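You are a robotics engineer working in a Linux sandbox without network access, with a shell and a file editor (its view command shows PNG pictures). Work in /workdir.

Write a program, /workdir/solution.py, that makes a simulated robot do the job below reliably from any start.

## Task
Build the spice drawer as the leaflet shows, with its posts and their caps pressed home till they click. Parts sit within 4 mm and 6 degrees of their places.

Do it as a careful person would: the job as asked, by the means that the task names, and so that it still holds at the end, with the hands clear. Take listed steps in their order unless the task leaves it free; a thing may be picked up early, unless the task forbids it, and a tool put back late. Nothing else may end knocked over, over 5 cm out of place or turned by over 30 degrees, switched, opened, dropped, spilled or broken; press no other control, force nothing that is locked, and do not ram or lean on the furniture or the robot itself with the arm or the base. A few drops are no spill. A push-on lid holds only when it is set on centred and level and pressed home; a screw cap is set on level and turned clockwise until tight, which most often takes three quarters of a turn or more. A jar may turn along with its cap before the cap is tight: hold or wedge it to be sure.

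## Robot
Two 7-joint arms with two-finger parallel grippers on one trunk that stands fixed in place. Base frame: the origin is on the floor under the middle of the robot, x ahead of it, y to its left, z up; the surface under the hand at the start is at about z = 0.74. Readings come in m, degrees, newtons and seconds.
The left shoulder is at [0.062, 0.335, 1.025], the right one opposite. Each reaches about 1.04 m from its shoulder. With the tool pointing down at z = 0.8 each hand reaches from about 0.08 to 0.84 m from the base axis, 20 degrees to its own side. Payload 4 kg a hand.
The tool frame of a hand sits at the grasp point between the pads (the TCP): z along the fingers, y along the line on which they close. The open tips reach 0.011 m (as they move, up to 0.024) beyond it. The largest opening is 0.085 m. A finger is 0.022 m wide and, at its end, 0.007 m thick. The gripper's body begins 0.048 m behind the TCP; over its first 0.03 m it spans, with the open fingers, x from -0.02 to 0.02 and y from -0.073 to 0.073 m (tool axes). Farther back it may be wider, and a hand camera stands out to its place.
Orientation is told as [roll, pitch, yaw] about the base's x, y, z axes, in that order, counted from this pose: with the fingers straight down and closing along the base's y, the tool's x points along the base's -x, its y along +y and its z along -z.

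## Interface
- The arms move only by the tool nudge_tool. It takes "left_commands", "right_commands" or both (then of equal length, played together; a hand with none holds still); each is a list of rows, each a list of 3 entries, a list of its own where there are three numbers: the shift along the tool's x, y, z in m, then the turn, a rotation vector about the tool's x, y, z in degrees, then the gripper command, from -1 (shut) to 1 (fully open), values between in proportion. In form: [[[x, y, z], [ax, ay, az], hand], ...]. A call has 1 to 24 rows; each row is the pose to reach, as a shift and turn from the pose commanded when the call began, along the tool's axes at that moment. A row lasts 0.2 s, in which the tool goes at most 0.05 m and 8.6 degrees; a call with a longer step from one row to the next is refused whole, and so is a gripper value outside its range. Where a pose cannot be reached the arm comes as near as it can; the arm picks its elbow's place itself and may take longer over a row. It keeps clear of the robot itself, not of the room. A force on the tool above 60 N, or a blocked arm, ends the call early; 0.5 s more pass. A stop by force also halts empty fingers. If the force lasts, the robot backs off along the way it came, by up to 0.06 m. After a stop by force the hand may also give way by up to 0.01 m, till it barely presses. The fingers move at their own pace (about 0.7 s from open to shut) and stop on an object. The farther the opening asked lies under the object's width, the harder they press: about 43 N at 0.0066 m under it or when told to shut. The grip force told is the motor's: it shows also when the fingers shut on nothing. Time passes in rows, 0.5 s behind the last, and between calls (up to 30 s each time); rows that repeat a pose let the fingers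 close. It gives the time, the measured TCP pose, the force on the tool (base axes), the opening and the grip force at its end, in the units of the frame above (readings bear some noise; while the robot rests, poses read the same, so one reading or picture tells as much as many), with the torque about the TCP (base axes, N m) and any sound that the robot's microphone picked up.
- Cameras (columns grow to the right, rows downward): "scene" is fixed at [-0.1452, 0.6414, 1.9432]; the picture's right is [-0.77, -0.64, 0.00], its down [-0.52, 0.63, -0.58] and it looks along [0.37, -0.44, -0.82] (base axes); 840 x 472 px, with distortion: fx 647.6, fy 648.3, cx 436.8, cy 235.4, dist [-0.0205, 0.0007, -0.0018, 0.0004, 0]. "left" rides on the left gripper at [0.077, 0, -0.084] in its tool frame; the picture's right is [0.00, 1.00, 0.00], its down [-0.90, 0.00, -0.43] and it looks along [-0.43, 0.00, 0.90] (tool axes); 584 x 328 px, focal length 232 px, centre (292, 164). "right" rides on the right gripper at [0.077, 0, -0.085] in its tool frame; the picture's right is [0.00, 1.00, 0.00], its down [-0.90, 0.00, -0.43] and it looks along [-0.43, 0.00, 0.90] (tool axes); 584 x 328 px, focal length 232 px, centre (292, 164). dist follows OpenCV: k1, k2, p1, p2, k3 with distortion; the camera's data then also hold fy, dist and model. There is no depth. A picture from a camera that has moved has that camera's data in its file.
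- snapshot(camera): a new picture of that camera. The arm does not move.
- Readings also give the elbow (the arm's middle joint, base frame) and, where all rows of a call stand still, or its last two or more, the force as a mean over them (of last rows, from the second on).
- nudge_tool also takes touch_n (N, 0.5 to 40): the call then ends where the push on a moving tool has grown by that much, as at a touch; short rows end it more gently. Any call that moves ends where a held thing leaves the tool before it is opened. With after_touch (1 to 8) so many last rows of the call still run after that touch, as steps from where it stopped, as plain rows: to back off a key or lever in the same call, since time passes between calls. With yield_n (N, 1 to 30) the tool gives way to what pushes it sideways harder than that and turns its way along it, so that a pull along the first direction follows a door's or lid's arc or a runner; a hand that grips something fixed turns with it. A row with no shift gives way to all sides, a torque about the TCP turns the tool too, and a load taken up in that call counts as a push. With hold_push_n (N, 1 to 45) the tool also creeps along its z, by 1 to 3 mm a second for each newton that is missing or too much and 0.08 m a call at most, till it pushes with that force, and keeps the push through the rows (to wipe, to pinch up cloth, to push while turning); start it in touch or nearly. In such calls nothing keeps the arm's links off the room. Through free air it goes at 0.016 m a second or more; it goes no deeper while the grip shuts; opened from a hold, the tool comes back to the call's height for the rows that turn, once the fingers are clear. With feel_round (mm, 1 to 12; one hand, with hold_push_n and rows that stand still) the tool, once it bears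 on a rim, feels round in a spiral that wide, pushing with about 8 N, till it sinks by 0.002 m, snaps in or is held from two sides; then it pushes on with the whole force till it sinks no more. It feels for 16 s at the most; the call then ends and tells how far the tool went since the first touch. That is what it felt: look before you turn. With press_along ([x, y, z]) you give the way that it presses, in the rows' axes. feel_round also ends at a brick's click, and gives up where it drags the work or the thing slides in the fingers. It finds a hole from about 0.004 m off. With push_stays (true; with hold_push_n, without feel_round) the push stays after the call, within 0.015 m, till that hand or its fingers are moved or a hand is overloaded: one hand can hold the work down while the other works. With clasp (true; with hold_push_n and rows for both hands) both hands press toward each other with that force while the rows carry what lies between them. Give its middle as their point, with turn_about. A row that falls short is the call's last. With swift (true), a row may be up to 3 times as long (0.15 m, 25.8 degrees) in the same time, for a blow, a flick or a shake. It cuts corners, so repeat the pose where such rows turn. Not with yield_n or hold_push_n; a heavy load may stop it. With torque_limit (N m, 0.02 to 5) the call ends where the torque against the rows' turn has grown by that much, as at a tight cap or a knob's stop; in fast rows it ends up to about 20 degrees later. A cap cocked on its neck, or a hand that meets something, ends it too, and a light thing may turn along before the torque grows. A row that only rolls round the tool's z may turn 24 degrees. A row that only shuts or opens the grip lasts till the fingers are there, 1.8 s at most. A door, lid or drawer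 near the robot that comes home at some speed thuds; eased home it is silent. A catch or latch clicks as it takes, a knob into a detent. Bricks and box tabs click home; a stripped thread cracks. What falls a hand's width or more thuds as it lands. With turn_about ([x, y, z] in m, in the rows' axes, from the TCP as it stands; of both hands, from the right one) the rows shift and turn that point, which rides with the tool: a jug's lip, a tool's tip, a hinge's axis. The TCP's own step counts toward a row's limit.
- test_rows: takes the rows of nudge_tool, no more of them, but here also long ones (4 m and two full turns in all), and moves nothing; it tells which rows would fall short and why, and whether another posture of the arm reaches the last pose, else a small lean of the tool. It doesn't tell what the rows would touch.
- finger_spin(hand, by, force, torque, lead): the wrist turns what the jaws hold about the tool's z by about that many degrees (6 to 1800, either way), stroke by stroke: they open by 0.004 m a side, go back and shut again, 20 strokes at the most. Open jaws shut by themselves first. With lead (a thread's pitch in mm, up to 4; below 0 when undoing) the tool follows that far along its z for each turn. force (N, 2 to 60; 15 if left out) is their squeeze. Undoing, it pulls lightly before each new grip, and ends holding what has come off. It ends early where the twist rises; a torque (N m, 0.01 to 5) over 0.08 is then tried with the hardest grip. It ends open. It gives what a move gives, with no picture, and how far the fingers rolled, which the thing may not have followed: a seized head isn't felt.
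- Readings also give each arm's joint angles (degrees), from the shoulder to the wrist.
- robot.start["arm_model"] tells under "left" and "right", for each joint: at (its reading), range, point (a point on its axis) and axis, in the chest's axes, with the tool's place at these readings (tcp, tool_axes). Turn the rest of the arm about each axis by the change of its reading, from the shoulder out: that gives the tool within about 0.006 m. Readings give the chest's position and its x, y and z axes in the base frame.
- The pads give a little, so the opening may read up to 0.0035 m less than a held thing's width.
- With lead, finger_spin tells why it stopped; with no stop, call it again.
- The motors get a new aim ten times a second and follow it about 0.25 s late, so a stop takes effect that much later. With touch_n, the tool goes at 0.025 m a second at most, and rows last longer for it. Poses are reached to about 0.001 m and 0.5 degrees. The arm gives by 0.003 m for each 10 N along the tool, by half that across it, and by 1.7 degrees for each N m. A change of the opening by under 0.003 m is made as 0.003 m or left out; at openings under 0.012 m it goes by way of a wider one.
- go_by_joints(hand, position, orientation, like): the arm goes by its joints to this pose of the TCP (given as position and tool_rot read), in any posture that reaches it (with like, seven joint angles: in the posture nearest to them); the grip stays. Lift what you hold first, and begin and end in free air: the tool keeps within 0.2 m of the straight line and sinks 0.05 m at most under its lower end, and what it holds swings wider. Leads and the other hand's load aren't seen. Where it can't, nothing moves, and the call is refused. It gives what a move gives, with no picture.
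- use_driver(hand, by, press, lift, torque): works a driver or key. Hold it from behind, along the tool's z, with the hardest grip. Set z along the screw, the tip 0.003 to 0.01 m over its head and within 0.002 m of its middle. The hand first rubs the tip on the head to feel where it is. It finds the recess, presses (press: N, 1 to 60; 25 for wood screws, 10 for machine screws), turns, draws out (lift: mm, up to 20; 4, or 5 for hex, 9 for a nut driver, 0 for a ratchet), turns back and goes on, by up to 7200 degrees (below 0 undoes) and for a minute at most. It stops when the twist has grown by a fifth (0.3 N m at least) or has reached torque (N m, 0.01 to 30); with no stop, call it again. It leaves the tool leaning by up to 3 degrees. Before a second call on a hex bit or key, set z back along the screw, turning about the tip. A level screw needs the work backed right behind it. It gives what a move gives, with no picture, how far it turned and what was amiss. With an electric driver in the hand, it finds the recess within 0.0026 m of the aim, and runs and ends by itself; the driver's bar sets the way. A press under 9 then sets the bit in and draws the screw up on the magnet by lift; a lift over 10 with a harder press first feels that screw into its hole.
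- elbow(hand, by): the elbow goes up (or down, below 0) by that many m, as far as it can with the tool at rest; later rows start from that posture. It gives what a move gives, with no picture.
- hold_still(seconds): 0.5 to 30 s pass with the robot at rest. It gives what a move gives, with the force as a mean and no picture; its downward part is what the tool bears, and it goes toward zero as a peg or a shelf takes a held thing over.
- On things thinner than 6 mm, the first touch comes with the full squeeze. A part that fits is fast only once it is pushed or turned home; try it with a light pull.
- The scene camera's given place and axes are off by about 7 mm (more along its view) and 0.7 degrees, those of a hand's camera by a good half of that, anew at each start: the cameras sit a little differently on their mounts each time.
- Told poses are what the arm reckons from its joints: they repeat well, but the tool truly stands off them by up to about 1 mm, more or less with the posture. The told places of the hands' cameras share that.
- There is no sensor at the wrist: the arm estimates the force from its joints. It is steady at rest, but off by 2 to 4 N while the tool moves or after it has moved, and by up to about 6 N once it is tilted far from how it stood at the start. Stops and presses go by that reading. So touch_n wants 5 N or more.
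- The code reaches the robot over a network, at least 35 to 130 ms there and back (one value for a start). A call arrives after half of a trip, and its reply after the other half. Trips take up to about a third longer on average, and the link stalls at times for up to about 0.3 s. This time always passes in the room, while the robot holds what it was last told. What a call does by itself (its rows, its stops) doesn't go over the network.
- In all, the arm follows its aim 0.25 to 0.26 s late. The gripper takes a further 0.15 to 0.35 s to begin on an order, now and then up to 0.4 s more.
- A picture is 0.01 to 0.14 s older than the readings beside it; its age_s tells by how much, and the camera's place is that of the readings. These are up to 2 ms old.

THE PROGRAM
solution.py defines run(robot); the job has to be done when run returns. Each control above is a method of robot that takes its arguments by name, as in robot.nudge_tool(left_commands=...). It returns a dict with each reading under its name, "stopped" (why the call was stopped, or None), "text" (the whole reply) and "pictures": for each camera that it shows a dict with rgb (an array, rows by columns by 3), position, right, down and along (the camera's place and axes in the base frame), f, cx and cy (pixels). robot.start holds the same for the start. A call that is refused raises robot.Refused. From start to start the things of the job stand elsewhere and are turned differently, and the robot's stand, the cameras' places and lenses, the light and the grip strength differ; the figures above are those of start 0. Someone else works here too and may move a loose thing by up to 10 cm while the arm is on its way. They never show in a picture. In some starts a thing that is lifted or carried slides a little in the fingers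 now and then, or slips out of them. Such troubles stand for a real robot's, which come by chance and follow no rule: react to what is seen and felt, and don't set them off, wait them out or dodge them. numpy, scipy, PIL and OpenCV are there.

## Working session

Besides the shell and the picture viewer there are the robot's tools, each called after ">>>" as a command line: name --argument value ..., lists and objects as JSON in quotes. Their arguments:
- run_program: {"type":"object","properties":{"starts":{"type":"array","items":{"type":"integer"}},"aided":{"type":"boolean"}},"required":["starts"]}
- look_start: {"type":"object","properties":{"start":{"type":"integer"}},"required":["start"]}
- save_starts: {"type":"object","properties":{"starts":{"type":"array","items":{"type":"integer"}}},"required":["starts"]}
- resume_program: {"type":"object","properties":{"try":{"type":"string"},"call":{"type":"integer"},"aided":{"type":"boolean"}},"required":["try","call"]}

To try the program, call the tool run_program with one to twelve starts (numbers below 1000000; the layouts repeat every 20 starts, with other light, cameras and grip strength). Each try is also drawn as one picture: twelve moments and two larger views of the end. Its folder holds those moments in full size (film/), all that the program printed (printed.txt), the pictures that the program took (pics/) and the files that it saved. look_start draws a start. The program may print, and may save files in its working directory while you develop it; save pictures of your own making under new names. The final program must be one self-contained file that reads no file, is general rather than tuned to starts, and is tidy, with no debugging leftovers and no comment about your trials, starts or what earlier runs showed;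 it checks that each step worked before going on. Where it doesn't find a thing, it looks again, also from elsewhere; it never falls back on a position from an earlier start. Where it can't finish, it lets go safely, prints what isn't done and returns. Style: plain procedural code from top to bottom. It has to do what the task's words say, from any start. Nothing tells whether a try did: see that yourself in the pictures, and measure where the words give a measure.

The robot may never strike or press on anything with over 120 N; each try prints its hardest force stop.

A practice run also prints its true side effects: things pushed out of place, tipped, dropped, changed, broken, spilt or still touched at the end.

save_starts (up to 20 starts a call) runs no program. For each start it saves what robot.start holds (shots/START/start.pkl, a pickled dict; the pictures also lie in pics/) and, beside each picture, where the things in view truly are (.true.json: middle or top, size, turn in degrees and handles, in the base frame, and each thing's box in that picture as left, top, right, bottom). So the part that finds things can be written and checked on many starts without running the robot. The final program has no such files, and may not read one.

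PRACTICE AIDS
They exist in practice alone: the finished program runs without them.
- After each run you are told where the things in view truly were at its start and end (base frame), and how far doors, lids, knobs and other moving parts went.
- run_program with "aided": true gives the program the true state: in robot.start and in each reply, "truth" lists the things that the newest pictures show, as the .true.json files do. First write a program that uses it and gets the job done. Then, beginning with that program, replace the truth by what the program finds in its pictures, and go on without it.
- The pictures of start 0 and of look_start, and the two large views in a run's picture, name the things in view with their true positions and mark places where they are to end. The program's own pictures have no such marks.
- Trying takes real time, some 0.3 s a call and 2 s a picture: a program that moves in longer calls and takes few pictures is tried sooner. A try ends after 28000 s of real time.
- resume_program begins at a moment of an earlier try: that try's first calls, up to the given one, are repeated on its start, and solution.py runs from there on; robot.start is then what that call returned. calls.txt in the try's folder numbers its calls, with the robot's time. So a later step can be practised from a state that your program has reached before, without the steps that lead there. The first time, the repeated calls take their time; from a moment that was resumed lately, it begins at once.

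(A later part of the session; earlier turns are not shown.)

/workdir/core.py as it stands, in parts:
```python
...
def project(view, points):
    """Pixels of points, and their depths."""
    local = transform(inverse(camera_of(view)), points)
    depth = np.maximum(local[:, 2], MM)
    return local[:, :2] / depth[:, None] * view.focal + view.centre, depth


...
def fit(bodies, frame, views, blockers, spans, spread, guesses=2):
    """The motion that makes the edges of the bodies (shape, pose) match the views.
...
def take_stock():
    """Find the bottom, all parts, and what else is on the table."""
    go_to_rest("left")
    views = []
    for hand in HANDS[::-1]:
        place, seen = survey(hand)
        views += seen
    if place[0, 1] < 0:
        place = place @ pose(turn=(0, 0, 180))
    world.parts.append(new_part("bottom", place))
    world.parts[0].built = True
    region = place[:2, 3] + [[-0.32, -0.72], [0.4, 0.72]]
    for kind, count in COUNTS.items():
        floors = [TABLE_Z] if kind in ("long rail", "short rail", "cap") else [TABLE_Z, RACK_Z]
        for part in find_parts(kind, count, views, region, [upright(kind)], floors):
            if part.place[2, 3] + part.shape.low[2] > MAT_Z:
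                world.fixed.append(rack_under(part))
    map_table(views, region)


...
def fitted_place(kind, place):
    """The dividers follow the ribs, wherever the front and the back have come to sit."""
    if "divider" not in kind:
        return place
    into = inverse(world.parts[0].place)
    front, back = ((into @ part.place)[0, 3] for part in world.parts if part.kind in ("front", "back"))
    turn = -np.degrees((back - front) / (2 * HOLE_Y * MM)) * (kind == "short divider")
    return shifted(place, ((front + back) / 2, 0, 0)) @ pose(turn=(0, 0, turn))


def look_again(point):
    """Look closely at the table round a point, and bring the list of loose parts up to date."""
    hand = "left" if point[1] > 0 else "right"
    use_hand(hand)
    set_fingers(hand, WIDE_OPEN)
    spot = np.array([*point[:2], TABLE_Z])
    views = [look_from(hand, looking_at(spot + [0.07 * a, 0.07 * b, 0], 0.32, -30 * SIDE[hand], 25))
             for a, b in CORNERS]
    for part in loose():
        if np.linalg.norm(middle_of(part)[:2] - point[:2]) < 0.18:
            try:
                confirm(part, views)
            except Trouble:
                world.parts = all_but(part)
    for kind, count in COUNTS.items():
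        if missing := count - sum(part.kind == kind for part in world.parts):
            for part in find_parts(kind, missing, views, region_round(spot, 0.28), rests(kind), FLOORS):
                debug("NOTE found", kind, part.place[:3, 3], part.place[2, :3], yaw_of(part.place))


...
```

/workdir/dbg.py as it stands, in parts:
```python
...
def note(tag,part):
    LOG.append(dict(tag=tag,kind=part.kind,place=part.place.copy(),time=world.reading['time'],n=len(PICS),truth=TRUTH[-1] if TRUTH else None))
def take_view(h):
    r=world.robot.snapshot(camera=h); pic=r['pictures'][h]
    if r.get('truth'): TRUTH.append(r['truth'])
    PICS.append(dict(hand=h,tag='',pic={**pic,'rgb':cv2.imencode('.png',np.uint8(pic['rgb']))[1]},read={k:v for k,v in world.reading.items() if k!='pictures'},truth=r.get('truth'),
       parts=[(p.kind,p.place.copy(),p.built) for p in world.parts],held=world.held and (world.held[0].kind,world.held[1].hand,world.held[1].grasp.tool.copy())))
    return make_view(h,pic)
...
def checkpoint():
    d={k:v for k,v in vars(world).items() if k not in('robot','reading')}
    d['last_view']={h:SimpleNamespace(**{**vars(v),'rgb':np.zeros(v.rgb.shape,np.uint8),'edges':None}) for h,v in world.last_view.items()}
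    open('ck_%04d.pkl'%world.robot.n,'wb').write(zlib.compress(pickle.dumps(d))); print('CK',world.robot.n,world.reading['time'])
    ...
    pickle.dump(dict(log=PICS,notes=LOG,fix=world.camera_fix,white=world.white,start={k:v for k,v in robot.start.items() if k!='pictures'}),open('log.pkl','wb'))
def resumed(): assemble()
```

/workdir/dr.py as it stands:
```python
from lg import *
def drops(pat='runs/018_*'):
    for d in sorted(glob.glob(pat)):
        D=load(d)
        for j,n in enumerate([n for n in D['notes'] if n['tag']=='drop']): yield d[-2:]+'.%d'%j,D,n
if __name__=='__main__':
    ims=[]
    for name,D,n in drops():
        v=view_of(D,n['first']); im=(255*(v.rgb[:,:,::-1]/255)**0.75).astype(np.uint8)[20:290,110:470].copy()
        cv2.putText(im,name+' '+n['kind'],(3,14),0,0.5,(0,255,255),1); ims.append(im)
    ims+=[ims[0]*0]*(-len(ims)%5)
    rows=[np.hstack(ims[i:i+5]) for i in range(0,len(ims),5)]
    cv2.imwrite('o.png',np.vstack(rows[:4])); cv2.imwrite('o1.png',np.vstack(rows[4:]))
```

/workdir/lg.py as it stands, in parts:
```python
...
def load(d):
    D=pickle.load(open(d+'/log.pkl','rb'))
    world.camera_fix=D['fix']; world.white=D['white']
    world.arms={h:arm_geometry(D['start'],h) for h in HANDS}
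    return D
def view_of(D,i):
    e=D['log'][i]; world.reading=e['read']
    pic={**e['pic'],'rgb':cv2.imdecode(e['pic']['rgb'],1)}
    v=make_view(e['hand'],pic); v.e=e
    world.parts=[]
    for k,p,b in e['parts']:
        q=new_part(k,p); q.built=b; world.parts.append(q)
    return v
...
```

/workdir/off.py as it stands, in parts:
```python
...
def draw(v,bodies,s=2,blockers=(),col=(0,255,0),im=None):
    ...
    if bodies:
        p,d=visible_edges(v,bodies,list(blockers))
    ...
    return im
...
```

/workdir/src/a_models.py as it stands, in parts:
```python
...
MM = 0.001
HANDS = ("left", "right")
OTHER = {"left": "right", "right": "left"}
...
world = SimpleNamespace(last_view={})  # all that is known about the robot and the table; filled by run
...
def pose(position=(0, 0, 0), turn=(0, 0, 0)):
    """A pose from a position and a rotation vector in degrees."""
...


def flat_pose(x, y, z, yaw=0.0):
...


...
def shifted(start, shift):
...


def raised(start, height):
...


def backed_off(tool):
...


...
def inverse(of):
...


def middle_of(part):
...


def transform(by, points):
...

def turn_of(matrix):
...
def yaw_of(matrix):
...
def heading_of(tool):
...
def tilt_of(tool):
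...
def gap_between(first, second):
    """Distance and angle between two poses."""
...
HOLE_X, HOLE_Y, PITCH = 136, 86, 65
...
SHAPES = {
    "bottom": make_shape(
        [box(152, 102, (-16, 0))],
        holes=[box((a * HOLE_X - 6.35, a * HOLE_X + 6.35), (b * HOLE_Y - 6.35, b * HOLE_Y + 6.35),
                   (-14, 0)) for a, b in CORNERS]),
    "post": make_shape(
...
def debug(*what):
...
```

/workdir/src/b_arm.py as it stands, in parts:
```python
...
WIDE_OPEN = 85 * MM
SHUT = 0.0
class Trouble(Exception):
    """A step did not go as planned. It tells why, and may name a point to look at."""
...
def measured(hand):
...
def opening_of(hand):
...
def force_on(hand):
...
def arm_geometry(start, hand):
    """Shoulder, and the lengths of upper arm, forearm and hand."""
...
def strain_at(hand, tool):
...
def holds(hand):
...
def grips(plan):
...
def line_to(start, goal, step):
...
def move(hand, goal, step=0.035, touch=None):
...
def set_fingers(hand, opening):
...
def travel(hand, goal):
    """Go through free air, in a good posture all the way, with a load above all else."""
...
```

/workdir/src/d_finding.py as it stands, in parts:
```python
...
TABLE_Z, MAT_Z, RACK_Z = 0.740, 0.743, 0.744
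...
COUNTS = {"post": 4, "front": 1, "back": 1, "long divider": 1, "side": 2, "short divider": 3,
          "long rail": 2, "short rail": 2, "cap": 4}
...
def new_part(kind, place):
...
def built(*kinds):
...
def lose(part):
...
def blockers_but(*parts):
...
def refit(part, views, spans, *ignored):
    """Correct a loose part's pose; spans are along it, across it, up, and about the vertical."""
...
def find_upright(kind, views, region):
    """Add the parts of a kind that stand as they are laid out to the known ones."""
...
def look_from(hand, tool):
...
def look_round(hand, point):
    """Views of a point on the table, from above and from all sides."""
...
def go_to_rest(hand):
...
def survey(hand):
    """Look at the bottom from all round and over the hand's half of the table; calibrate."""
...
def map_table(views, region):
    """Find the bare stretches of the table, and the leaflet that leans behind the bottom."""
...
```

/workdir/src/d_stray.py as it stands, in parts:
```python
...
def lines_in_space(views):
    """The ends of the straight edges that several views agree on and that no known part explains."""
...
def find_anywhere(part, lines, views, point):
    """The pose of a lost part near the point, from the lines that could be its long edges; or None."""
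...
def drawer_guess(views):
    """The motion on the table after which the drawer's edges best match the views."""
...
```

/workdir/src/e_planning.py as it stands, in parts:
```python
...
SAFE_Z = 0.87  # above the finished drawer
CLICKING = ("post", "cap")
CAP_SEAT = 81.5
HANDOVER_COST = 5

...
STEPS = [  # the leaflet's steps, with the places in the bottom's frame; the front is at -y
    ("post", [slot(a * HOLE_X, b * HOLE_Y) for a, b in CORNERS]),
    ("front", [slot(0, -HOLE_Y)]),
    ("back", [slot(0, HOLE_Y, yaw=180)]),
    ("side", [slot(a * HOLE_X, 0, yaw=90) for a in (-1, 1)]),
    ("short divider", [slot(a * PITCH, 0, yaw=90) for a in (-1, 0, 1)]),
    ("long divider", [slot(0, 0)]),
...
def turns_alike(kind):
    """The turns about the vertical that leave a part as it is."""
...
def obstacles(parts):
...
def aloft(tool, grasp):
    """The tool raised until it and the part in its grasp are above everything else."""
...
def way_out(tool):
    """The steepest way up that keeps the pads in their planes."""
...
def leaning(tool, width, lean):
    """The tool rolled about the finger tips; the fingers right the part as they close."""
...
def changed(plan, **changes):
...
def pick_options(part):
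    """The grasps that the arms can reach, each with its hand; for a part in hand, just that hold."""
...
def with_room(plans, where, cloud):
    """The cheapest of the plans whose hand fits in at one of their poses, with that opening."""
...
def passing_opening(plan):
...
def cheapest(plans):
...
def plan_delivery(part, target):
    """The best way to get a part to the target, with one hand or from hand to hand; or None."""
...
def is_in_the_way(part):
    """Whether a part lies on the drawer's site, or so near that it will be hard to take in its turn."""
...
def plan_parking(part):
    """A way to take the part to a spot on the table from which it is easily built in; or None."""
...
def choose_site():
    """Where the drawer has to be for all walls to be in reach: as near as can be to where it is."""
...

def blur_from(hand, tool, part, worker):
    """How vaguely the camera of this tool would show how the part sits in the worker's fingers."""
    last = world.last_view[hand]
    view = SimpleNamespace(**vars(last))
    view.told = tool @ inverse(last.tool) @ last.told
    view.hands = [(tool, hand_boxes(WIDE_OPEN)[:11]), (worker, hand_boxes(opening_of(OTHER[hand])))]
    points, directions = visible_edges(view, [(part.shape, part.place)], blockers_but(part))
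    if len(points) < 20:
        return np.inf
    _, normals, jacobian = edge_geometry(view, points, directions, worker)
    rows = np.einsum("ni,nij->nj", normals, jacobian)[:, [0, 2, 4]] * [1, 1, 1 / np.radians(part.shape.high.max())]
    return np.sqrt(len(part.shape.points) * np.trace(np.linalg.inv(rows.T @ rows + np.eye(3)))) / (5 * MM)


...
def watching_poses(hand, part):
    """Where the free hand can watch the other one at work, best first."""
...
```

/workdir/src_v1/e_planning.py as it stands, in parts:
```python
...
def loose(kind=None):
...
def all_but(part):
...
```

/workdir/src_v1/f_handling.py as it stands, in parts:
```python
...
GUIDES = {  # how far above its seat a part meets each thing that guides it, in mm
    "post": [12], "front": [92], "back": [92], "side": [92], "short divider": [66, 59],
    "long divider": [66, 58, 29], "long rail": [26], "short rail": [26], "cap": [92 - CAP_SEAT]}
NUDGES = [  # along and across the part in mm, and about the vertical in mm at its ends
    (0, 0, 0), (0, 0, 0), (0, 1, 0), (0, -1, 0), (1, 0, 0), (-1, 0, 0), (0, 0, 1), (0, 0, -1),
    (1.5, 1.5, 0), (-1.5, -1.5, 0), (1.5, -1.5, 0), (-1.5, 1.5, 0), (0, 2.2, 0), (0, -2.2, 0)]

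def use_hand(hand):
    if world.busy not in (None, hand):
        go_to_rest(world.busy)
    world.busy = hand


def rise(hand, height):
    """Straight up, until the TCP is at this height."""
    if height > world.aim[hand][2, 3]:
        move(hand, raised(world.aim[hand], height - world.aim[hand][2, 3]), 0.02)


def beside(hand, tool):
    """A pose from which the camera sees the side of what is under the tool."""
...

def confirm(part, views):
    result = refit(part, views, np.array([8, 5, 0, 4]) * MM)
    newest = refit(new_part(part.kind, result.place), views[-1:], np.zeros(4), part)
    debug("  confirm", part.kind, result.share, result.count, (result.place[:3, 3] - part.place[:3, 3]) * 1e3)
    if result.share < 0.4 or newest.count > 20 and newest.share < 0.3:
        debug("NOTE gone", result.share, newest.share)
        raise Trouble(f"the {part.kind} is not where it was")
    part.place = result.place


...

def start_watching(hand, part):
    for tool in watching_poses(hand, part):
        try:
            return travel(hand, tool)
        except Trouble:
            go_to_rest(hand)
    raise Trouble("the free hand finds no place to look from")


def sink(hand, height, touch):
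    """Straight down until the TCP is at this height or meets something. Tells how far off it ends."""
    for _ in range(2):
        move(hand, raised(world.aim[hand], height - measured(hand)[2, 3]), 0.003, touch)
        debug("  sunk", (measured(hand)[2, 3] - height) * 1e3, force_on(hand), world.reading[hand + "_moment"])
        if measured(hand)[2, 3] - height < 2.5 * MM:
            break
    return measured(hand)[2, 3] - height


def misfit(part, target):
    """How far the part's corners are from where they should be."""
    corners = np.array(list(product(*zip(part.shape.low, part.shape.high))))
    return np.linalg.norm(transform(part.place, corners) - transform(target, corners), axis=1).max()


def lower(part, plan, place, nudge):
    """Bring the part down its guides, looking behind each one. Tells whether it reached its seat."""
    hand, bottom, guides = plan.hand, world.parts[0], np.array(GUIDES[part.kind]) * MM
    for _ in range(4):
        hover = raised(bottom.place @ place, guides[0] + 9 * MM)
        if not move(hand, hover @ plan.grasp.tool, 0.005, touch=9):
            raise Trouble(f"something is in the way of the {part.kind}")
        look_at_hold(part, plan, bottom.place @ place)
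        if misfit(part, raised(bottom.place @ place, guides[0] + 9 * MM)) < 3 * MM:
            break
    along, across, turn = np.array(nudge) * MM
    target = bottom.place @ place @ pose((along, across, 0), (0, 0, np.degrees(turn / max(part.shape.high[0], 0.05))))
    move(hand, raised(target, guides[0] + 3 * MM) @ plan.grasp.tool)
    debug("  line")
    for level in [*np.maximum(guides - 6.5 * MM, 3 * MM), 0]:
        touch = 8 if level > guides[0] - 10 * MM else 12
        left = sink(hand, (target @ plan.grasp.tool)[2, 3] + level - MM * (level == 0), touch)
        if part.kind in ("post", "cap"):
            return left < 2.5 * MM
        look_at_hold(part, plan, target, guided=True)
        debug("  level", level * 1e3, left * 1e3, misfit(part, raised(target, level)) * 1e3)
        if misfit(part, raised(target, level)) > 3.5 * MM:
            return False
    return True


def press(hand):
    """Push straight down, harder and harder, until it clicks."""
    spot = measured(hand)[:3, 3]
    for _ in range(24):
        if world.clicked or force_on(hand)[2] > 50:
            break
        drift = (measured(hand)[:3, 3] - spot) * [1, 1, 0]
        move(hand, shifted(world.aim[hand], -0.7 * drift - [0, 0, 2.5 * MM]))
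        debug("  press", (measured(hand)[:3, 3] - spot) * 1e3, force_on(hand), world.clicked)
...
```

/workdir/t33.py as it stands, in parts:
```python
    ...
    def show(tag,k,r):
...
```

```bash
cd /workdir; python3 - <<'EOF'
def sub(f,a,b,n=1):
    s=open(f).read(); assert s.count(a)>=1,(f,a); open(f,'w').write(s.replace(a,b,n))
def between(f,a,b,new):
    s=open(f).read(); i=s.index(a); j=s.index(b,i) if b else len(s); open(f,'w').write(s[:i]+new+s[j:])
F='src/f_handling.py'
between(F,'def use_hand','def rise','''def use_hand(hand):
    go_to_rest(OTHER[hand])
    world.busy = hand


''')
between(F,'def confirm','def start_watching','''def is_there(part, views):
    """Whether the views show a loose part about where it is thought to be; corrects its pose."""
    result = refit(part, views, np.array([8, 5, 0, 4]) * MM)
    newest = refit(new_part(part.kind, result.place), views[-1:], np.zeros(4), part)
    least = 0.4 - 0.03 * world.troubles
    debug("  confirm", part.kind, result.share, result.count, (result.place[:3, 3] - part.place[:3, 3]) * 1e3)
    if result.share < least or newest.count > 20 and newest.share < least - 0.1:
        debug("NOTE gone", result.share, newest.share)
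        return False
    part.place = result.place
    return True


def confirm(part, views):
    if not is_there(part, views):
        lose(part)
        raise Trouble(f"the {part.kind} is not where it was", middle_of(part))


def fit_drawer(views, near, spread, guess=np.eye(4)):
    """The motion that makes the drawer, after a first guess at it, match the views."""
    result = fit([(part.shape, guess @ part.place) for part in built()], guess @ near, views, blockers_but(*built()),
                 [5 * MM, 5 * MM, 0, 0, 0, 1.5], spread, 1)
    debug("  drawer", views[0].hand, result.share, result.count, (result.motion @ guess @ near - near)[:3, 3] * 1e3, turn_of(result.motion @ guess))
    if result.share < 0.32:
        raise Trouble("the drawer is not where it was", world.parts[0].place[:3, 3])
    return result.motion @ guess


def move_drawer(motion):
    for part in built():
        part.place = motion @ part.place


def refit_drawer(views, near, guess=np.eye(4)):
    """Correct the drawer's pose to what the views show."""
    move_drawer(fit_drawer(views, near, [3 * MM, 3 * MM, 1e-5, 1e-3, 1e-3, 1], guess))


def side_view(hand, near):
    """A view of the watching hand, with its camera's pose corrected to agree with the drawer."""
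    view = take_view(hand)
    view.told = inverse(fit_drawer([view], near, [3 * MM, 3 * MM, MM, 0.1, 0.1, 1])) @ view.told
    return view


def pick(plan):
    """Look at the part while the hand comes down on it, grip it and lift it."""
    part, hand, grasp = plan.part, plan.hand, plan.grasp
    use_hand(hand)
    set_fingers(hand, plan.opening)
    above = aloft(plan.source, grasp)
    views = [look_from(hand, beside(hand, above))]
    confirm(part, views)
    travel(hand, above)
    views.append(take_view(hand))
    confirm(part, views)
    source, out = leaning(part.place @ grasp.tool, grasp.width, plan.lean), way_out(part.place @ grasp.tool)
    over = transform(part.place, part.shape.corners)[:, 2].max() + 35 * MM - source[2, 3]
    world.missed.append(source[:3, 3])
    if not move(hand, shifted(source, over * out), 0.005, touch=9):
        raise Trouble(f"something is in the way of the {part.kind}")
    confirm(part, views + [take_view(hand)])
    source = leaning(part.place @ grasp.tool, grasp.width, plan.lean)
    move(hand, shifted(source, over * out))
    if not move(hand, shifted(source, 8 * MM * out), 0.004, touch=9):
        raise Trouble(f"something is in the way of the {part.kind}")
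    if not move(hand, source, 0.003, touch=7):
        move(hand, shifted(world.aim[hand], (2.5 * MM + (measured(hand) - world.aim[hand])[:3, 3] @ out) * out))
    set_fingers(hand, SHUT)
    miss = inverse(source) @ measured(hand)
    debug("  gripped", opening_of(hand) * 1e3, miss[:3, 3] * 1e3, turn_of(miss), force_on(hand))
    if not grips(plan):
        raise Trouble(f"the fingers have missed the {part.kind}")
    world.missed.pop()
    plan.grasp = changed(grasp, tool=grasp.tool @ pose(miss[:3, 3] * [1, 0, 1], turn_of(miss) * [0, 1, 0]))
    world.held = plan
    rise(hand, above[2, 3])


def fit_hold(plan, views, along, up, pitch):
    """Correct the part's pose in the fingers, searching so far in the plane of the pads."""
    part, tool = plan.part, measured(plan.hand)
    pads = tool @ pose((0, 0, 8 * MM), (0, -tilt_of(tool), 0))
    result = fit([(part.shape, part.place)], pads, views, blockers_but(part), [along, 0, up, 0, pitch, 0],
                 [2 * MM if along else 0.2 * MM, 0.5 * MM, 2 * MM, 0.3, 0.5, 0.2], 5)
    step = inverse(pads) @ result.motion @ pads
    debug("  hold", result.share, result.count, step[:3, 3] * 1e3, turn_of(step))
    part.place = result.motion @ part.place
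    plan.grasp = changed(plan.grasp, tool=inverse(part.place) @ tool)
    return result.share


def look_at_hold(plan, near, guided=False):
    """See with both cameras where the drawer is and how the part sits in the fingers."""
    own = take_view(plan.hand)
    refit_drawer([own], near)
    side = side_view(OTHER[plan.hand], near)
    fit_hold(plan, [side], 0 if guided else 10 * MM, 10 * MM, 7)
    if fit_hold(plan, [own, side], 0 if guided else 3 * MM, 3 * MM, 1.5) < 0.35:
        raise Trouble(f"the {plan.part.kind} has shifted in the fingers")
    note("hold", plan.part)


def hand_over(giver):
    """Pass the part to the other hand in the air."""
    part, taker = giver.part, giver.taker
    go_to_rest(taker.hand)
    travel(giver.hand, giver.meeting @ giver.grasp.tool)
    set_fingers(taker.hand, passing_opening(taker))
    try:
        travel(taker.hand, backed_off(part.place @ taker.grasp.tool))
        fit_hold(giver, [take_view(hand) for hand in HANDS], 10 * MM, 10 * MM, 7)
        move(taker.hand, backed_off(part.place @ taker.grasp.tool))
        if not move(taker.hand, part.place @ taker.grasp.tool, 0.005, touch=9):
            raise Trouble(f"the other hand cannot get at the {part.kind}")
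        set_fingers(taker.hand, SHUT)
        debug("  taken", opening_of(taker.hand) * 1e3, force_on(taker.hand), force_on(giver.hand))
        if not grips(taker):
            raise Trouble(f"the other hand has missed the {part.kind}")
        world.held, world.busy = taker, taker.hand
    finally:
        empty = giver if holds(taker.hand) else taker
        set_fingers(empty.hand, passing_opening(empty))
        move(empty.hand, backed_off(world.aim[empty.hand]), 0.015)
        go_to_rest(empty.hand)


''')
between(F,'def start_watching','def sink','''def start_watching(hand, part):
    for tool in watching_poses(hand, part):
        return travel(hand, tool)
    raise Trouble("the free hand finds no place to look from")


''')
between(F,'def misfit',None,'''def misfit(part, target):
    """How far the part's corners are from where they should be."""
    corners = part.shape.corners
    return np.linalg.norm(transform(part.place, corners) - transform(target, corners), axis=1).max()


def lower(plan, place, nudge):
    """Bring the part down its guides, looking behind each one. Tells whether it reached its seat."""
    part, hand, bottom = plan.part, plan.hand, world.parts[0]
    guides = np.array(GUIDES[part.kind]) * MM
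    for _ in range(4):
        hover = raised(bottom.place @ place, guides[0] + 9 * MM)
        if not move(hand, hover @ plan.grasp.tool, 0.005, touch=9):
            raise Trouble(f"something is in the way of the {part.kind}")
        look_at_hold(plan, bottom.place @ place)
        if misfit(part, raised(bottom.place @ place, guides[0] + 9 * MM)) < 3 * MM:
            break
    along, across, turn = np.array(nudge) * MM
    target = bottom.place @ place @ pose((along, across, 0), (0, 0, np.degrees(turn / max(part.shape.high[0], 0.05))))
    move(hand, raised(target, guides[0] + 3 * MM) @ plan.grasp.tool)
    debug("  line")
    for level in [*np.maximum(guides - 6.5 * MM, 3 * MM), 0]:
        touch = 8 if level > guides[0] - 10 * MM else 12
        left = sink(hand, (target @ plan.grasp.tool)[2, 3] + level - MM * (level == 0), touch)
        if part.kind in CLICKING:
            return left < 2.5 * MM
        look_at_hold(plan, target, guided=True)
        debug("  level", level * 1e3, left * 1e3, misfit(part, raised(target, level)) * 1e3)
        if misfit(part, raised(target, level)) > 3.5 * MM:
            return False
    return True


def press(hand):
    """Push straight down, harder and harder, until it clicks."""
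    spot = measured(hand)[:3, 3]
    for _ in range(24):
        if world.clicked or force_on(hand)[2] > 50:
            break
        drift = (measured(hand)[:3, 3] - spot) * [1, 1, 0]
        move(hand, shifted(world.aim[hand], -0.7 * drift - [0, 0, 2.5 * MM]))
        debug("  press", (measured(hand)[:3, 3] - spot) * 1e3, force_on(hand), world.clicked)
    move(hand, measured(hand))
    return world.clicked


def let_go(plan, opening):
    world.held = None
    set_fingers(plan.hand, opening)
    rise(plan.hand, aloft(world.aim[plan.hand], plan.grasp)[2, 3])


def count_as_built(part, place):
    """Take a part for being in this place of the drawer, but for the play that it has there."""
    seat = world.parts[0].place @ place
    play = np.array([0, 0, 0] if part.kind in CLICKING else [3.2, 0.6, 0]) * MM
    part.place = seat @ pose(np.clip((inverse(seat) @ part.place)[:3, 3], -play, play))
    part.built, part.slot = True, place


def sits_well(part, views, along):
    """Whether the views show a part in its place; it is sought so far along its length."""
    result = refit(part, views, np.array([along, MM, 4 * MM, MM]))
    miss = inverse(world.parts[0].place @ part.slot) @ result.place
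    debug("  placed", part.kind, result.share, result.count, miss[:3, 3] * 1e3, turn_of(miss))
    if result.share < 0.3 or np.abs(miss[1:3, 3]).max() > 3.5 * MM:
        return False
    part.place = result.place
    count_as_built(part, part.slot)
    return True


def insert(plan, place):
    """Carry the part to its place in the drawer, and set it in."""
    part, hand, watcher = plan.part, plan.hand, OTHER[plan.hand]
    bottom, place = world.parts[0], place @ plan.turn
    clear = (GUIDES[part.kind][0] + 9) * MM
    travel(hand, aloft(bottom.place @ place @ plan.grasp.tool, plan.grasp))
    start_watching(watcher, changed(part, place=raised(bottom.place @ place, clear)))
    look_at_hold(plan, bottom.place @ place)
    world.clicked = False
    for nudge in NUDGES:
        if lower(plan, place, nudge) and (part.kind not in CLICKING or press(hand)):
            break
        rise(hand, (bottom.place @ place @ plan.grasp.tool)[2, 3] + clear)
    else:
        raise Trouble(f"the {part.kind} does not go in")
    count_as_built(part, place)
    let_go(plan, plan.release)
    own = take_view(hand)
    refit_drawer([own], part.place)
    if not sits_well(part, [own, side_view(watcher, part.place)], 0):
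        raise Trouble(f"the {part.kind} does not sit in its place", middle_of(part))
    note("placed", part)
    go_to_rest(watcher)


def park(part):
    """Set a part down on a free spot of the table."""
    plan = plan_parking(part)
    if not plan:
        raise Trouble(f"the {part.kind} cannot be put aside", middle_of(part))
    debug("park", part.kind, plan.hand, plan.cost, part.place[:2, 3], plan.place[:2, 3], yaw_of(plan.place))
    if not world.held:
        pick(plan)
    hand, seat = plan.hand, plan.place @ plan.turn @ plan.grasp.tool
    use_hand(hand)
    travel(hand, aloft(seat, plan.grasp))
    arrived = move(hand, raised(seat, 8 * MM), 0.005, touch=9)
    if arrived:
        move(hand, raised(seat, -2 * MM), 0.002, touch=5)
    move(hand, raised(world.aim[hand], measured(hand)[2, 3] - world.aim[hand][2, 3]))
    let_go(plan, plan.release)
    part.checked = True
    if not arrived:
        raise Trouble(f"the {part.kind} has come down on something")
    part.place = plan.place @ plan.turn


def pull_drawer():
    """Draw the drawer to its site by one of its posts."""
    bottom, plans = world.parts[0], []
    motion = world.site @ inverse(bottom.place)
    for post in built(*CLICKING):
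        options = [changed(option, cost=option.cost + 5 * post.place[0, 3]
                           + strain_at(option.hand, motion @ option.source)) for option in pick_options(post)]
        plans += with_room([option for option in options if option.cost < 12], "source", obstacles(all_but(post)))
    if plan := cheapest(plans):
        hand, post = plan.hand, plan.part
        use_hand(hand)
        set_fingers(hand, plan.opening)
        refit_drawer([look_from(hand, aloft(plan.source, plan.grasp))], post.place)
        source = post.place @ plan.grasp.tool
        if not move(hand, source, 0.005, touch=9):
            raise Trouble("something is in the way of the post")
        set_fingers(hand, SHUT)
        start = measured(hand)
        for step in line_to(world.aim[hand], world.site @ inverse(bottom.place) @ source, 0.008):
            move(hand, step, 0.002)
            debug("  pull", (measured(hand) - start)[:3, 3] * 1e3, turn_of(measured(hand) @ inverse(start)), force_on(hand), world.reading[hand + "_moment"])
            if np.linalg.norm(force_on(hand)) > 30:
                break
        move(hand, measured(hand))
        moved = measured(hand) @ inverse(start) @ post.place
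        move_drawer(flat_pose(*moved[:2, 3], post.place[2, 3], yaw_of(moved)) @ inverse(post.place))
        let_go(plan, plan.opening)
    world.site = bottom.place
''')
sub('src/e_planning.py','''def blur_from(hand, tool, part, worker):''','''def blur_from(hand, tool, part, worker):''')
sub('src/e_planning.py','''[(part.shape, part.place)], blockers_but(part))
    if len(points) < 20''','''[(part.shape, part.place)], blockers_but(world.held.part))
    if len(points) < 20''')
EOF
cat > src/g_main.py <<'EOF'


# ---------------------------------------------------------------- the job


def start_up(robot):
    vars(world).update(robot=robot, reading=robot.start, parts=[], lost=[], fixed=[], missed=[], held=None,
                       busy="left", clicked=False, troubles=0, ceiling=SAFE_Z, site=None)
    world.aim = {hand: measured(hand) for hand in HANDS}
    world.asked = {hand: WIDE_OPEN for hand in HANDS}
    world.arms = {hand: arm_geometry(robot.start, hand) for hand in HANDS}
    world.camera_fix = {hand: np.eye(4) for hand in HANDS}
    world.white = {hand: np.float32([175, 158, 140]) for hand in HANDS}


def take_stock():
    """Find the bottom, all parts, and what else is on the table."""
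    views = []
    for hand in HANDS[::-1]:
        use_hand(hand)
        place, seen = survey(hand)
        views += seen
    if place[0, 1] < 0:
        place = place @ pose(turn=(0, 0, 180))
    world.parts = [changed(new_part("bottom", place), built=True)]
    region = place[:2, 3] + [[-0.32, -0.72], [0.4, 0.72]]
    for kind, count in COUNTS.items():
        find_upright(kind, views, region)
        world.lost += [new_part(kind, place) for _ in range(count - len(loose(kind)))]
    map_table(views, region)
    world.site = choose_site()
    debug("site", (world.site - world.parts[0].place)[:3, 3], yaw_of(world.site))


def open_places():
    """The kinds and places that are still to be filled, in the leaflet's order, the far ones first."""
    return [(kind, place) for kind, places in STEPS
            for place in sorted(places, key=lambda place: -(world.site @ place)[0, 3])
            if not any(gap_between(part.slot, place)[0] < 0.02 for part in built(kind))]


def fitted_place(kind, place):
    """The dividers follow the ribs, wherever the front and the back have come to sit."""
    if "divider" not in kind:
        return place
    into = inverse(world.parts[0].place)
    front, back = ((into @ built(wall)[0].place)[0, 3] for wall in ("front", "back"))
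    turn = -np.degrees((back - front) / (2 * HOLE_Y * MM)) * (kind == "short divider")
    return shifted(place, ((front + back) / 2, 0, 0)) @ pose(turn=(0, 0, turn))


def find_lost(views, point):
    """Bring the lost parts that the views show back among the known ones."""
    lines = lines_in_space(views) if world.lost else []
    for part in sorted(world.lost, key=lambda part: -part.shape.high[0]):
        if (place := find_anywhere(part, lines, views, point)) is None:
            continue
        world.lost = [other for other in world.lost if other is not part]
        part = new_part(part.kind, place)
        world.parts.append(part)
        debug("NOTE found", part.kind, middle_of(part), part.place[2, :3], yaw_of(part.place))
        for (kind, seat), turn in product(open_places(), turns_alike(part.kind)):
            if kind == part.kind and kind not in CLICKING and misfit(part, world.parts[0].place @ seat @ turn) < 4 * MM:
                count_as_built(part, seat @ turn)


def look_again(point):
    """Look closely round a point, and bring what is known of the drawer and the parts up to date."""
    hand = OTHER[world.held.hand] if world.held else "left" if point[1] > 0 else "right"
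    use_hand(hand)
    set_fingers(hand, WIDE_OPEN)
    views, bottom = look_round(hand, point), world.parts[0]
    if len(views) < 3:
        return
    if np.linalg.norm((bottom.place[:3, 3] - point)[:2]) < 0.25:
        try:
            refit_drawer(views, bottom.place)
        except Trouble:
            refit_drawer(views, bottom.place, drawer_guess(views))
    find_lost(views, point)
    doubted = [part for part in world.parts[1:] if np.linalg.norm((middle_of(part) - point)[:2]) < 0.16
               and not (part.built and part.kind in CLICKING or world.held and world.held.part is part)]
    gone = [part for part in doubted if not (sits_well(part, views, 4 * MM) if part.built else is_there(part, views))]
    for part in gone:
        lose(part)
    if gone:
        find_lost(views, point)
    standing = all_but(world.held.part) if world.held else world.parts
    world.ceiling = max(SAFE_Z, *(transform(part.place, part.shape.corners)[:, 2].max() + 0.014 for part in standing))


def search():
    """Look for the lost parts all over the table, first near where they were last."""
    last = middle_of(world.lost[0])
    spots = [np.array([x, y, TABLE_Z]) for x in (0.36, 0.52, 0.68) for y in np.arange(-0.54, 0.55, 0.18)]
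    for spot in sorted(spots, key=lambda spot: np.linalg.norm(spot - last)):
        if world.lost:
            look_again(spot)
    world.lost = []


def is_astray(part):
    """Whether a part is tipped over or rests on other things."""
    return part.place[2, 2] < 0.995 or part.place[2, 3] + part.shape.low[2] > RACK_Z + 4 * MM


def make_room(kind):
    """Park the other kinds of parts that are in the drawer's way, and draw it to its site."""
    for part in loose():
        if part.kind != kind and not part.checked:
            if is_in_the_way(part):
                park(part)
            part.checked = True
    distance, angle = gap_between(world.site, world.parts[0].place)
    if built("post") and (distance > 0.012 or angle > 4):
        pull_drawer()
        look_again(world.site[:3, 3])


def build_in(kind):
    """Set one part of this kind into the drawer; one that has fallen goes first."""
    places = [fitted_place(kind, place) for other, place in open_places() if other == kind]
    groups = [[world.held.part]] if world.held else [list(filter(is_astray, loose(kind))), loose(kind)]
    for parts, place in product(groups, places):
        target = world.parts[0].place @ place
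        if plan := cheapest(plan_delivery(part, target) for part in parts):
            break
    else:
        raise Trouble(f"no {kind} can be brought to its place", world.parts[0].place[:3, 3])
    debug("BUILD", kind, plan.hand, plan.cost, plan.part.place[:2, 3], "to", target[:2, 3], "heading", heading_of(plan.source),
          "tilt", tilt_of(plan.source), plan.grasp.tool[:3, 3] * 1e3, plan.opening, "HANDOVER" if plan.taker else "")
    if world.held:
        world.held = plan
    else:
        pick(plan)
    use_hand(plan.hand)
    if plan.taker:
        hand_over(plan)
    insert(world.held, place)


def stand_back():
    """Bring both hands up and away; only a part that is properly held stays in the fingers."""
    for hand in sorted(HANDS, key=lambda hand: hand == world.busy):
        if not holds(hand) and world.asked[hand] == SHUT:
            set_fingers(hand, min(opening_of(hand) + 0.01, WIDE_OPEN))
        rise(hand, aloft(world.aim[hand], world.held.grasp)[2, 3] if holds(hand) else world.ceiling + 0.04)
        go_to_rest(hand)


def next_step():
    """Do the next thing that is due."""
    if world.site is None:
        take_stock()
    if world.held and (world.troubles > 2 or world.held.part.kind != open_places()[0][0]):
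        park(world.held.part)
    if world.lost and not world.held:
        search()
    kind = open_places()[0][0]
    if not world.held:
        make_room(kind)
    checkpoint()
    build_in(kind)
    if kind in ("front", "back") or not open_places():
        look_again(world.parts[0].place[:3, 3])


def assemble():
    """Go step by step; after a trouble stand back, look again and go on. Tells why it gave up."""
    reason = point = None
    for _ in range(80):
        try:
            if reason:
                stand_back()
                if world.parts:
                    look_again(point)
            if world.parts and not open_places():
                return None
            next_step()
            reason, world.troubles = None, 0
        except Trouble as trouble:
            reason, point = (*trouble.args, measured(world.busy)[:3, 3])[:2]
            debug("TROUBLE", reason, point)
            world.troubles += 1
            if world.troubles > 7:
                break
    return reason or "parts keep coming out of their places"


def job():
    reason = assemble()
    if world.held:
        park(world.held.part)
    stand_back()
    if reason:
        raise RuntimeError(reason)
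EOF
python3 - <<'EOF'
def sub(f,a,b,n=1):
    s=open(f).read(); assert s.count(a)>=1,(f,a); open(f,'w').write(s.replace(a,b,n))
sub('/workdir/dbg.py',"held=world.held and (world.held[0].kind,world.held[1].hand,world.held[1].grasp.tool.copy())","held=world.held and (world.held.part.kind,world.held.hand,world.held.grasp.tool.copy())")
sub('/workdir/dbg.py',"def resumed(): assemble()","def resumed(): job()")
EOF
cat > t34.py <<'EOF'
# plans for the recorded drops
from dr import *
import zlib
rows={(t,n):(k,r) for f in('fa.pkl','fb.pkl') for t,n,k,e,r in pickle.load(open(f,'rb')) if t=='P'}
for name,D,n in drops(sys.argv[1]):
    if sys.argv[2:] and name not in sys.argv[2:]: continue
    v=view_of(D,n['first']); k,r=rows['P',name]
    if name[-1]=='0' or sys.argv[2:]: known=[]
    vars(world).update(fixed=n['fixed'],held=None,missed=[],site=world.parts[0].place)
    for kk,p in known: world.parts.append(new_part(kk,p))
    part=new_part(k,r.place); world.parts.append(part); known.append((k,r.place))
    world.ceiling=max(SAFE_Z, *(transform(p.place, p.shape.corners)[:, 2].max() + 0.014 for p in world.parts))
    for p in built()[1:]: p.slot=inverse(world.site)@p.place
    place=[p for kk,p in open_places() if kk==k][0]
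    t=time.time(); plan=plan_delivery(part,world.site@place)
    print(name,'%-13s'%k,r.place[2,:3],middle_of(part),'%.1fs'%(time.time()-t),end=' ')
    if not plan:
        o=pick_options(part); print('NONE',len(o),len(with_room(o,'source',obstacles(all_but(part))))); continue
    print(plan.hand,'cost %.1f face %d w %.0f open %.0f tilt %.0f roll %.2f'%(plan.cost,plan.grasp.face,plan.grasp.width*1e3,plan.opening*1e3,tilt_of(plan.source),plan.source[2,1]),plan.grasp.tool[:3,3]*1e3,end=' ')
    if plan.taker: print('-> HAND',plan.taker.grasp.tool[:3,3]*1e3,'tilt %.0f'%tilt_of(plan.taker.goal),[(plan.meeting@p.grasp.tool)[:3,2] for p in (plan,plan.taker)],plan.meeting[:3,3],end='')
    print(flush=True)
EOF
python3 build.py; export OMP_NUM_THREADS=1 OPENBLAS_NUM_THREADS=1; (python3 t34.py 'runs/018_start8[0-6]' > a.txt 2>&1 &) ; timeout 570 python3 t34.py 'runs/018_start[89][189]' > b.txt 2>&1; while pgrep -f t34.py >/dev/null; do sleep 2; done; cat a.txt b.txt
```

```text
80.0 post          [ 0. -0.  1.] [ 0.41 -0.28  0.8 ] 0.3s left cost 0.1 face 0 w 24 open 40 tilt 15 roll 0.00 [-1.75  0.   81.96] 
80.1 post          [-1.    0.02 -0.  ] [ 0.33 -0.18  0.75] 0.1s left cost 6.7 face 3 w 24 open 40 tilt -25 roll -0.02 [-16.34   0.    84.57] 
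83.0 post          [-0. -0.  1.] [0.44 0.17 0.81] 0.4s left cost 0.1 face 0 w 24 open 40 tilt 5 roll 0.00 [ 0.    0.55 80.8 ] 
84.0 post          [ 0. -0.  1.] [ 0.58 -0.01  0.81] 0.3s left cost 0.1 face 0 w 24 open 40 tilt 5 roll -0.00 [ 0.    0.55 80.8 ] 
85.0 front         [-0.01  1.   -0.04] [0.61 0.14 0.76] 3.5s left cost 5.6 face 1 w 66 open 82 tilt 15 roll -0.04 [-3.37 11.49 33.  ] -> HAND [36.34 -0.   71.27] tilt 15 [array([-0.07, -0.94, -0.33]), array([-0.13,  0.4 , -0.91])] [0.44 0.02 0.92]
85.1 back          [ 0.03 -0.98  0.18] [0.63 0.2  0.77] 3.6s left cost 6.4 face 2 w 66 open 82 tilt 7 roll -0.18 [ 31.44 -10.12  33.  ] -> HAND [-31.74   0.    59.11] tilt 5 [array([-0.09, -0.94, -0.34]), array([ 0.09,  0.34, -0.94])] [0.45 0.01 0.92]
85.2 side          [ 0.66 -0.28  0.7 ] [ 0.53 -0.01  0.83] 2.6s NONE 302 150
85.3 short divider [-0. -0.  1.] [ 0.7  -0.36  0.77] 0.4s right cost 2.3 face 0 w 5 open 21 tilt 35 roll 0.00 [-7.7   0.   60.15] 
85.4 short divider [ 0.07  0.99 -0.1 ] [ 0.73 -0.14  0.75] 1.9s right cost 5.7 face 1 w 58 open 74 tilt 9 roll -0.10 [-33.78  12.62  29.  ] -> HAND [ 3.86 -0.   52.6 ] tilt 25 [array([ 0.09,  0.5 , -0.86]), array([ 0.13, -0.88, -0.45])] [ 0.52 -0.03  0.97]
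85.5 short divider [-0. -0.  1.] [ 0.7  -0.43  0.79] 0.1s right cost 1.5 face 0 w 5 open 21 tilt 35 roll 0.00 [-4.9   0.   52.15] 
85.6 long divider  [-0.03  0.02  1.  ] [0.67 0.03 0.79] 0.5s left cost 0.1 face 0 w 5 open 21 tilt 13 roll -0.02 [-2.36  0.   52.24] 
85.7 long rail     [-0.  0.  1.] [0.65 0.47 0.75] 0.3s left cost 0.2 face 0 w 14 open 30 tilt 15 roll -0.00 [-5.06  0.   28.3 ] 
86.0 front         [ 0.04 -1.    0.  ] [0.53 0.18 0.77] 2.5s left cost 5.6 face 2 w 66 open 82 tilt 7 roll -0.00 [ -1.06 -10.12  33.  ] -> HAND [38.93 -0.   71.62] tilt 25 [array([ 0.09, -0.5 , -0.86]), array([ 0.13,  0.88, -0.45])] [0.55 0.05 0.91]
86.1 side          [ 0.   -0.01  1.  ] [ 0.69 -0.14  0.77] 0.2s left cost 0.4 face 0 w 6 open 22 tilt 25 roll 0.01 [-3.87  0.   60.62] 
86.2 side          [-0.07  1.   -0.01] [ 0.77 -0.18  0.76] 2.5s right cost 6.9 face 1 w 66 open 82 tilt 21 roll -0.01 [49.2  12.26 33.  ] -> HAND [-34.87   0.    60.27] tilt 15 [array([ 0.01,  0.96, -0.27]), array([ 0.4 , -0.14, -0.91])] [ 0.59 -0.01  0.97]
86.3 short divider [-0.21  0.03  0.98] [ 0.77 -0.17  0.79] 0.1s right cost 0.3 face 0 w 5 open 21 tilt 13 roll -0.03 [-3.86  0.   52.6 ] 
86.4 short divider [-0.01 -0.01  1.  ] [0.68 0.04 0.79] 0.3s left cost 0.1 face 0 w 5 open 21 tilt 15 roll -0.01 [ 2.36 -0.   52.24] 
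86.5 short divider [-0.    1.    0.02] [0.67 0.   0.76] 1.4s NONE 198 0
86.6 long divider  [-0.22  0.32  0.92] [0.65 0.23 0.81] 0.9s left cost 1.3 face 0 w 5 open 21 tilt 2 roll -0.32 [52.64  0.   52.24] 
86.7 long rail     [0.02 0.03 1.  ] [0.59 0.13 0.78] 0.4s right cost 1.5 face 0 w 14 open 30 tilt 34 roll 0.03 [11.93 -0.   28.2 ] 
88.0 long rail     [ 0.   -0.02 -1.  ] [0.61 0.05 0.83] 3.3s left cost 5.6 face 5 w 14 open 30 tilt 5 roll -0.02 [ 30.87   0.   -13.15] -> HAND [-30.87   0.    27.15] tilt 5 [array([ 0.17, -0.98,  0.09]), array([-0.17,  0.98, -0.09])] [0.55 0.01 1.05]
89.0 short divider [ 0. -0.  1.] [ 0.68 -0.28  0.79] 0.5s right cost 0.7 face 0 w 5 open 21 tilt 15 roll -0.00 [ 2.36 -0.   52.24] 
89.1 short divider [-0.45  0.89 -0.01] [ 0.66 -0.04  0.8 ] 6.4s left cost 5.5 face 1 w 58 open 74 tilt 22 roll 0.01 [-33.78  12.62  29.  ] -> HAND [ 3.86 -0.   52.6 ] tilt 25 [array([-0.13, -0.95, -0.29]), array([ 0.01,  0.33, -0.94])] [ 0.48 -0.    0.94]
89.2 short divider [0. 0. 1.] [ 0.69 -0.39  0.77] 0.3s right cost 0.4 face 0 w 5 open 21 tilt 15 roll 0.00 [ 2.36 -0.   52.24] 
89.3 long divider  [ 0. -0.  1.] [0.61 0.33 0.77] 0.8s left cost 0.5 face 0 w 5 open 21 tilt 15 roll 0.00 [30.14  0.   52.24] 
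89.4 long rail     [-0.39  0.12  0.91] [0.67 0.21 0.8 ] 0.3s left cost 1.3 face 0 w 14 open 30 tilt 38 roll 0.12 [37.56 -0.   28.3 ] 
89.5 long rail     [ 0.37  0.1  -0.93] [0.58 0.01 0.81] 10.4s right cost 7.1 face 5 w 14 open 30 tilt 7 roll 0.10 [ 60.06   0.   -14.3 ] -> HAND [-37.56   0.    28.3 ] tilt 15 [array([0.04, 1.  , 0.04]), array([-0.04, -1.  , -0.04])] [ 0.44 -0.    1.05]
89.6 short rail    [0.   0.09 1.  ] [ 0.63 -0.17  0.75] 0.5s NONE 335 0
89.7 short rail    [0.5  0.76 0.42] [0.64 0.1  0.8 ] 16.2s right cost 7.0 face 1 w 14 open 30 tilt 28 roll 0.42 [-30.87  20.15   7.  ] -> HAND [37.56 -0.   28.3 ] tilt 15 [array([-0.03,  0.54, -0.84]), array([-0.21, -0.81, -0.54])] [ 0.44 -0.01  0.94]
91.0 long divider  [-0.06  1.   -0.01] [0.66 0.04 0.82] 15.2s left cost 6.1 face 1 w 58 open 74 tilt 22 roll -0.01 [-6.88 14.58 29.  ] -> HAND [34.86 -0.   52.24] tilt 15 [array([ 0.11, -0.94, -0.31]), array([-0.13,  0.4 , -0.91])] [0.54 0.01 0.92]
91.1 long rail     [-0.   -0.01  1.  ] [0.65 0.36 0.75] 0.2s left cost 1.7 face 0 w 14 open 30 tilt 35 roll 0.01 [-11.93   0.    28.2 ] 
91.2 long rail     [-0.    0.01 -1.  ] [0.66 0.46 0.75] 0.3s NONE 278 150
91.3 short rail    [0.07 0.01 1.  ] [ 0.66 -0.12  0.83] 0.3s right cost 0.3 face 0 w 14 open 30 tilt 11 roll 0.01 [ 5.06 -0.   28.3 ] 
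91.4 short rail    [0.   0.03 1.  ] [ 0.44 -0.09  0.75] 0.5s right cost 0.4 face 0 w 14 open 30 tilt 5 roll -0.03 [-1.63  0.   27.15] 
91.5 cap           [-0.02  0.01  1.  ] [ 0.77 -0.21  0.75] 0.3s NONE 11 0
91.6 cap           [0.01 0.01 1.  ] [ 0.54 -0.07  0.75] 0.1s right cost 0.2 face 0 w 31 open 47 tilt 15 roll 0.01 [ 4.84 -0.   27.49] 
```

```bash
cd /workdir; cat > t35.py <<'EOF'
from dr import *
rows={(t,n):(k,r) for f in('fa.pkl','fb.pkl') for t,n,k,e,r in pickle.load(open(f,'rb')) if t=='P'}
ims=[]
for name,D,n in drops('runs/018_start[89][5691]'):
    if name not in sys.argv[1:]: continue
    v=view_of(D,n['first']); k,r=rows['P',name]
    im=draw(v,[(SHAPES[k],r.place)],2,blockers_but())
    for c in n['fixed']:
        for q in project(v,c[::7])[0]: cv2.circle(im,tuple(int(x*2) for x in q),1,(0,0,255),-1)
    im=im[60:600,250:920].copy(); cv2.putText(im,name,(3,14),0,0.5,(0,255,255),1); ims.append(im)
ims+=[ims[0]*0]*(-len(ims)%3)
cv2.imwrite('o.png',np.vstack([np.hstack(ims[i:i+3]) for i in range(0,len(ims),3)]))
EOF
python3 t35.py 85.2 86.5 89.6 91.2 91.5 80.1
```

```text
(no output)
```

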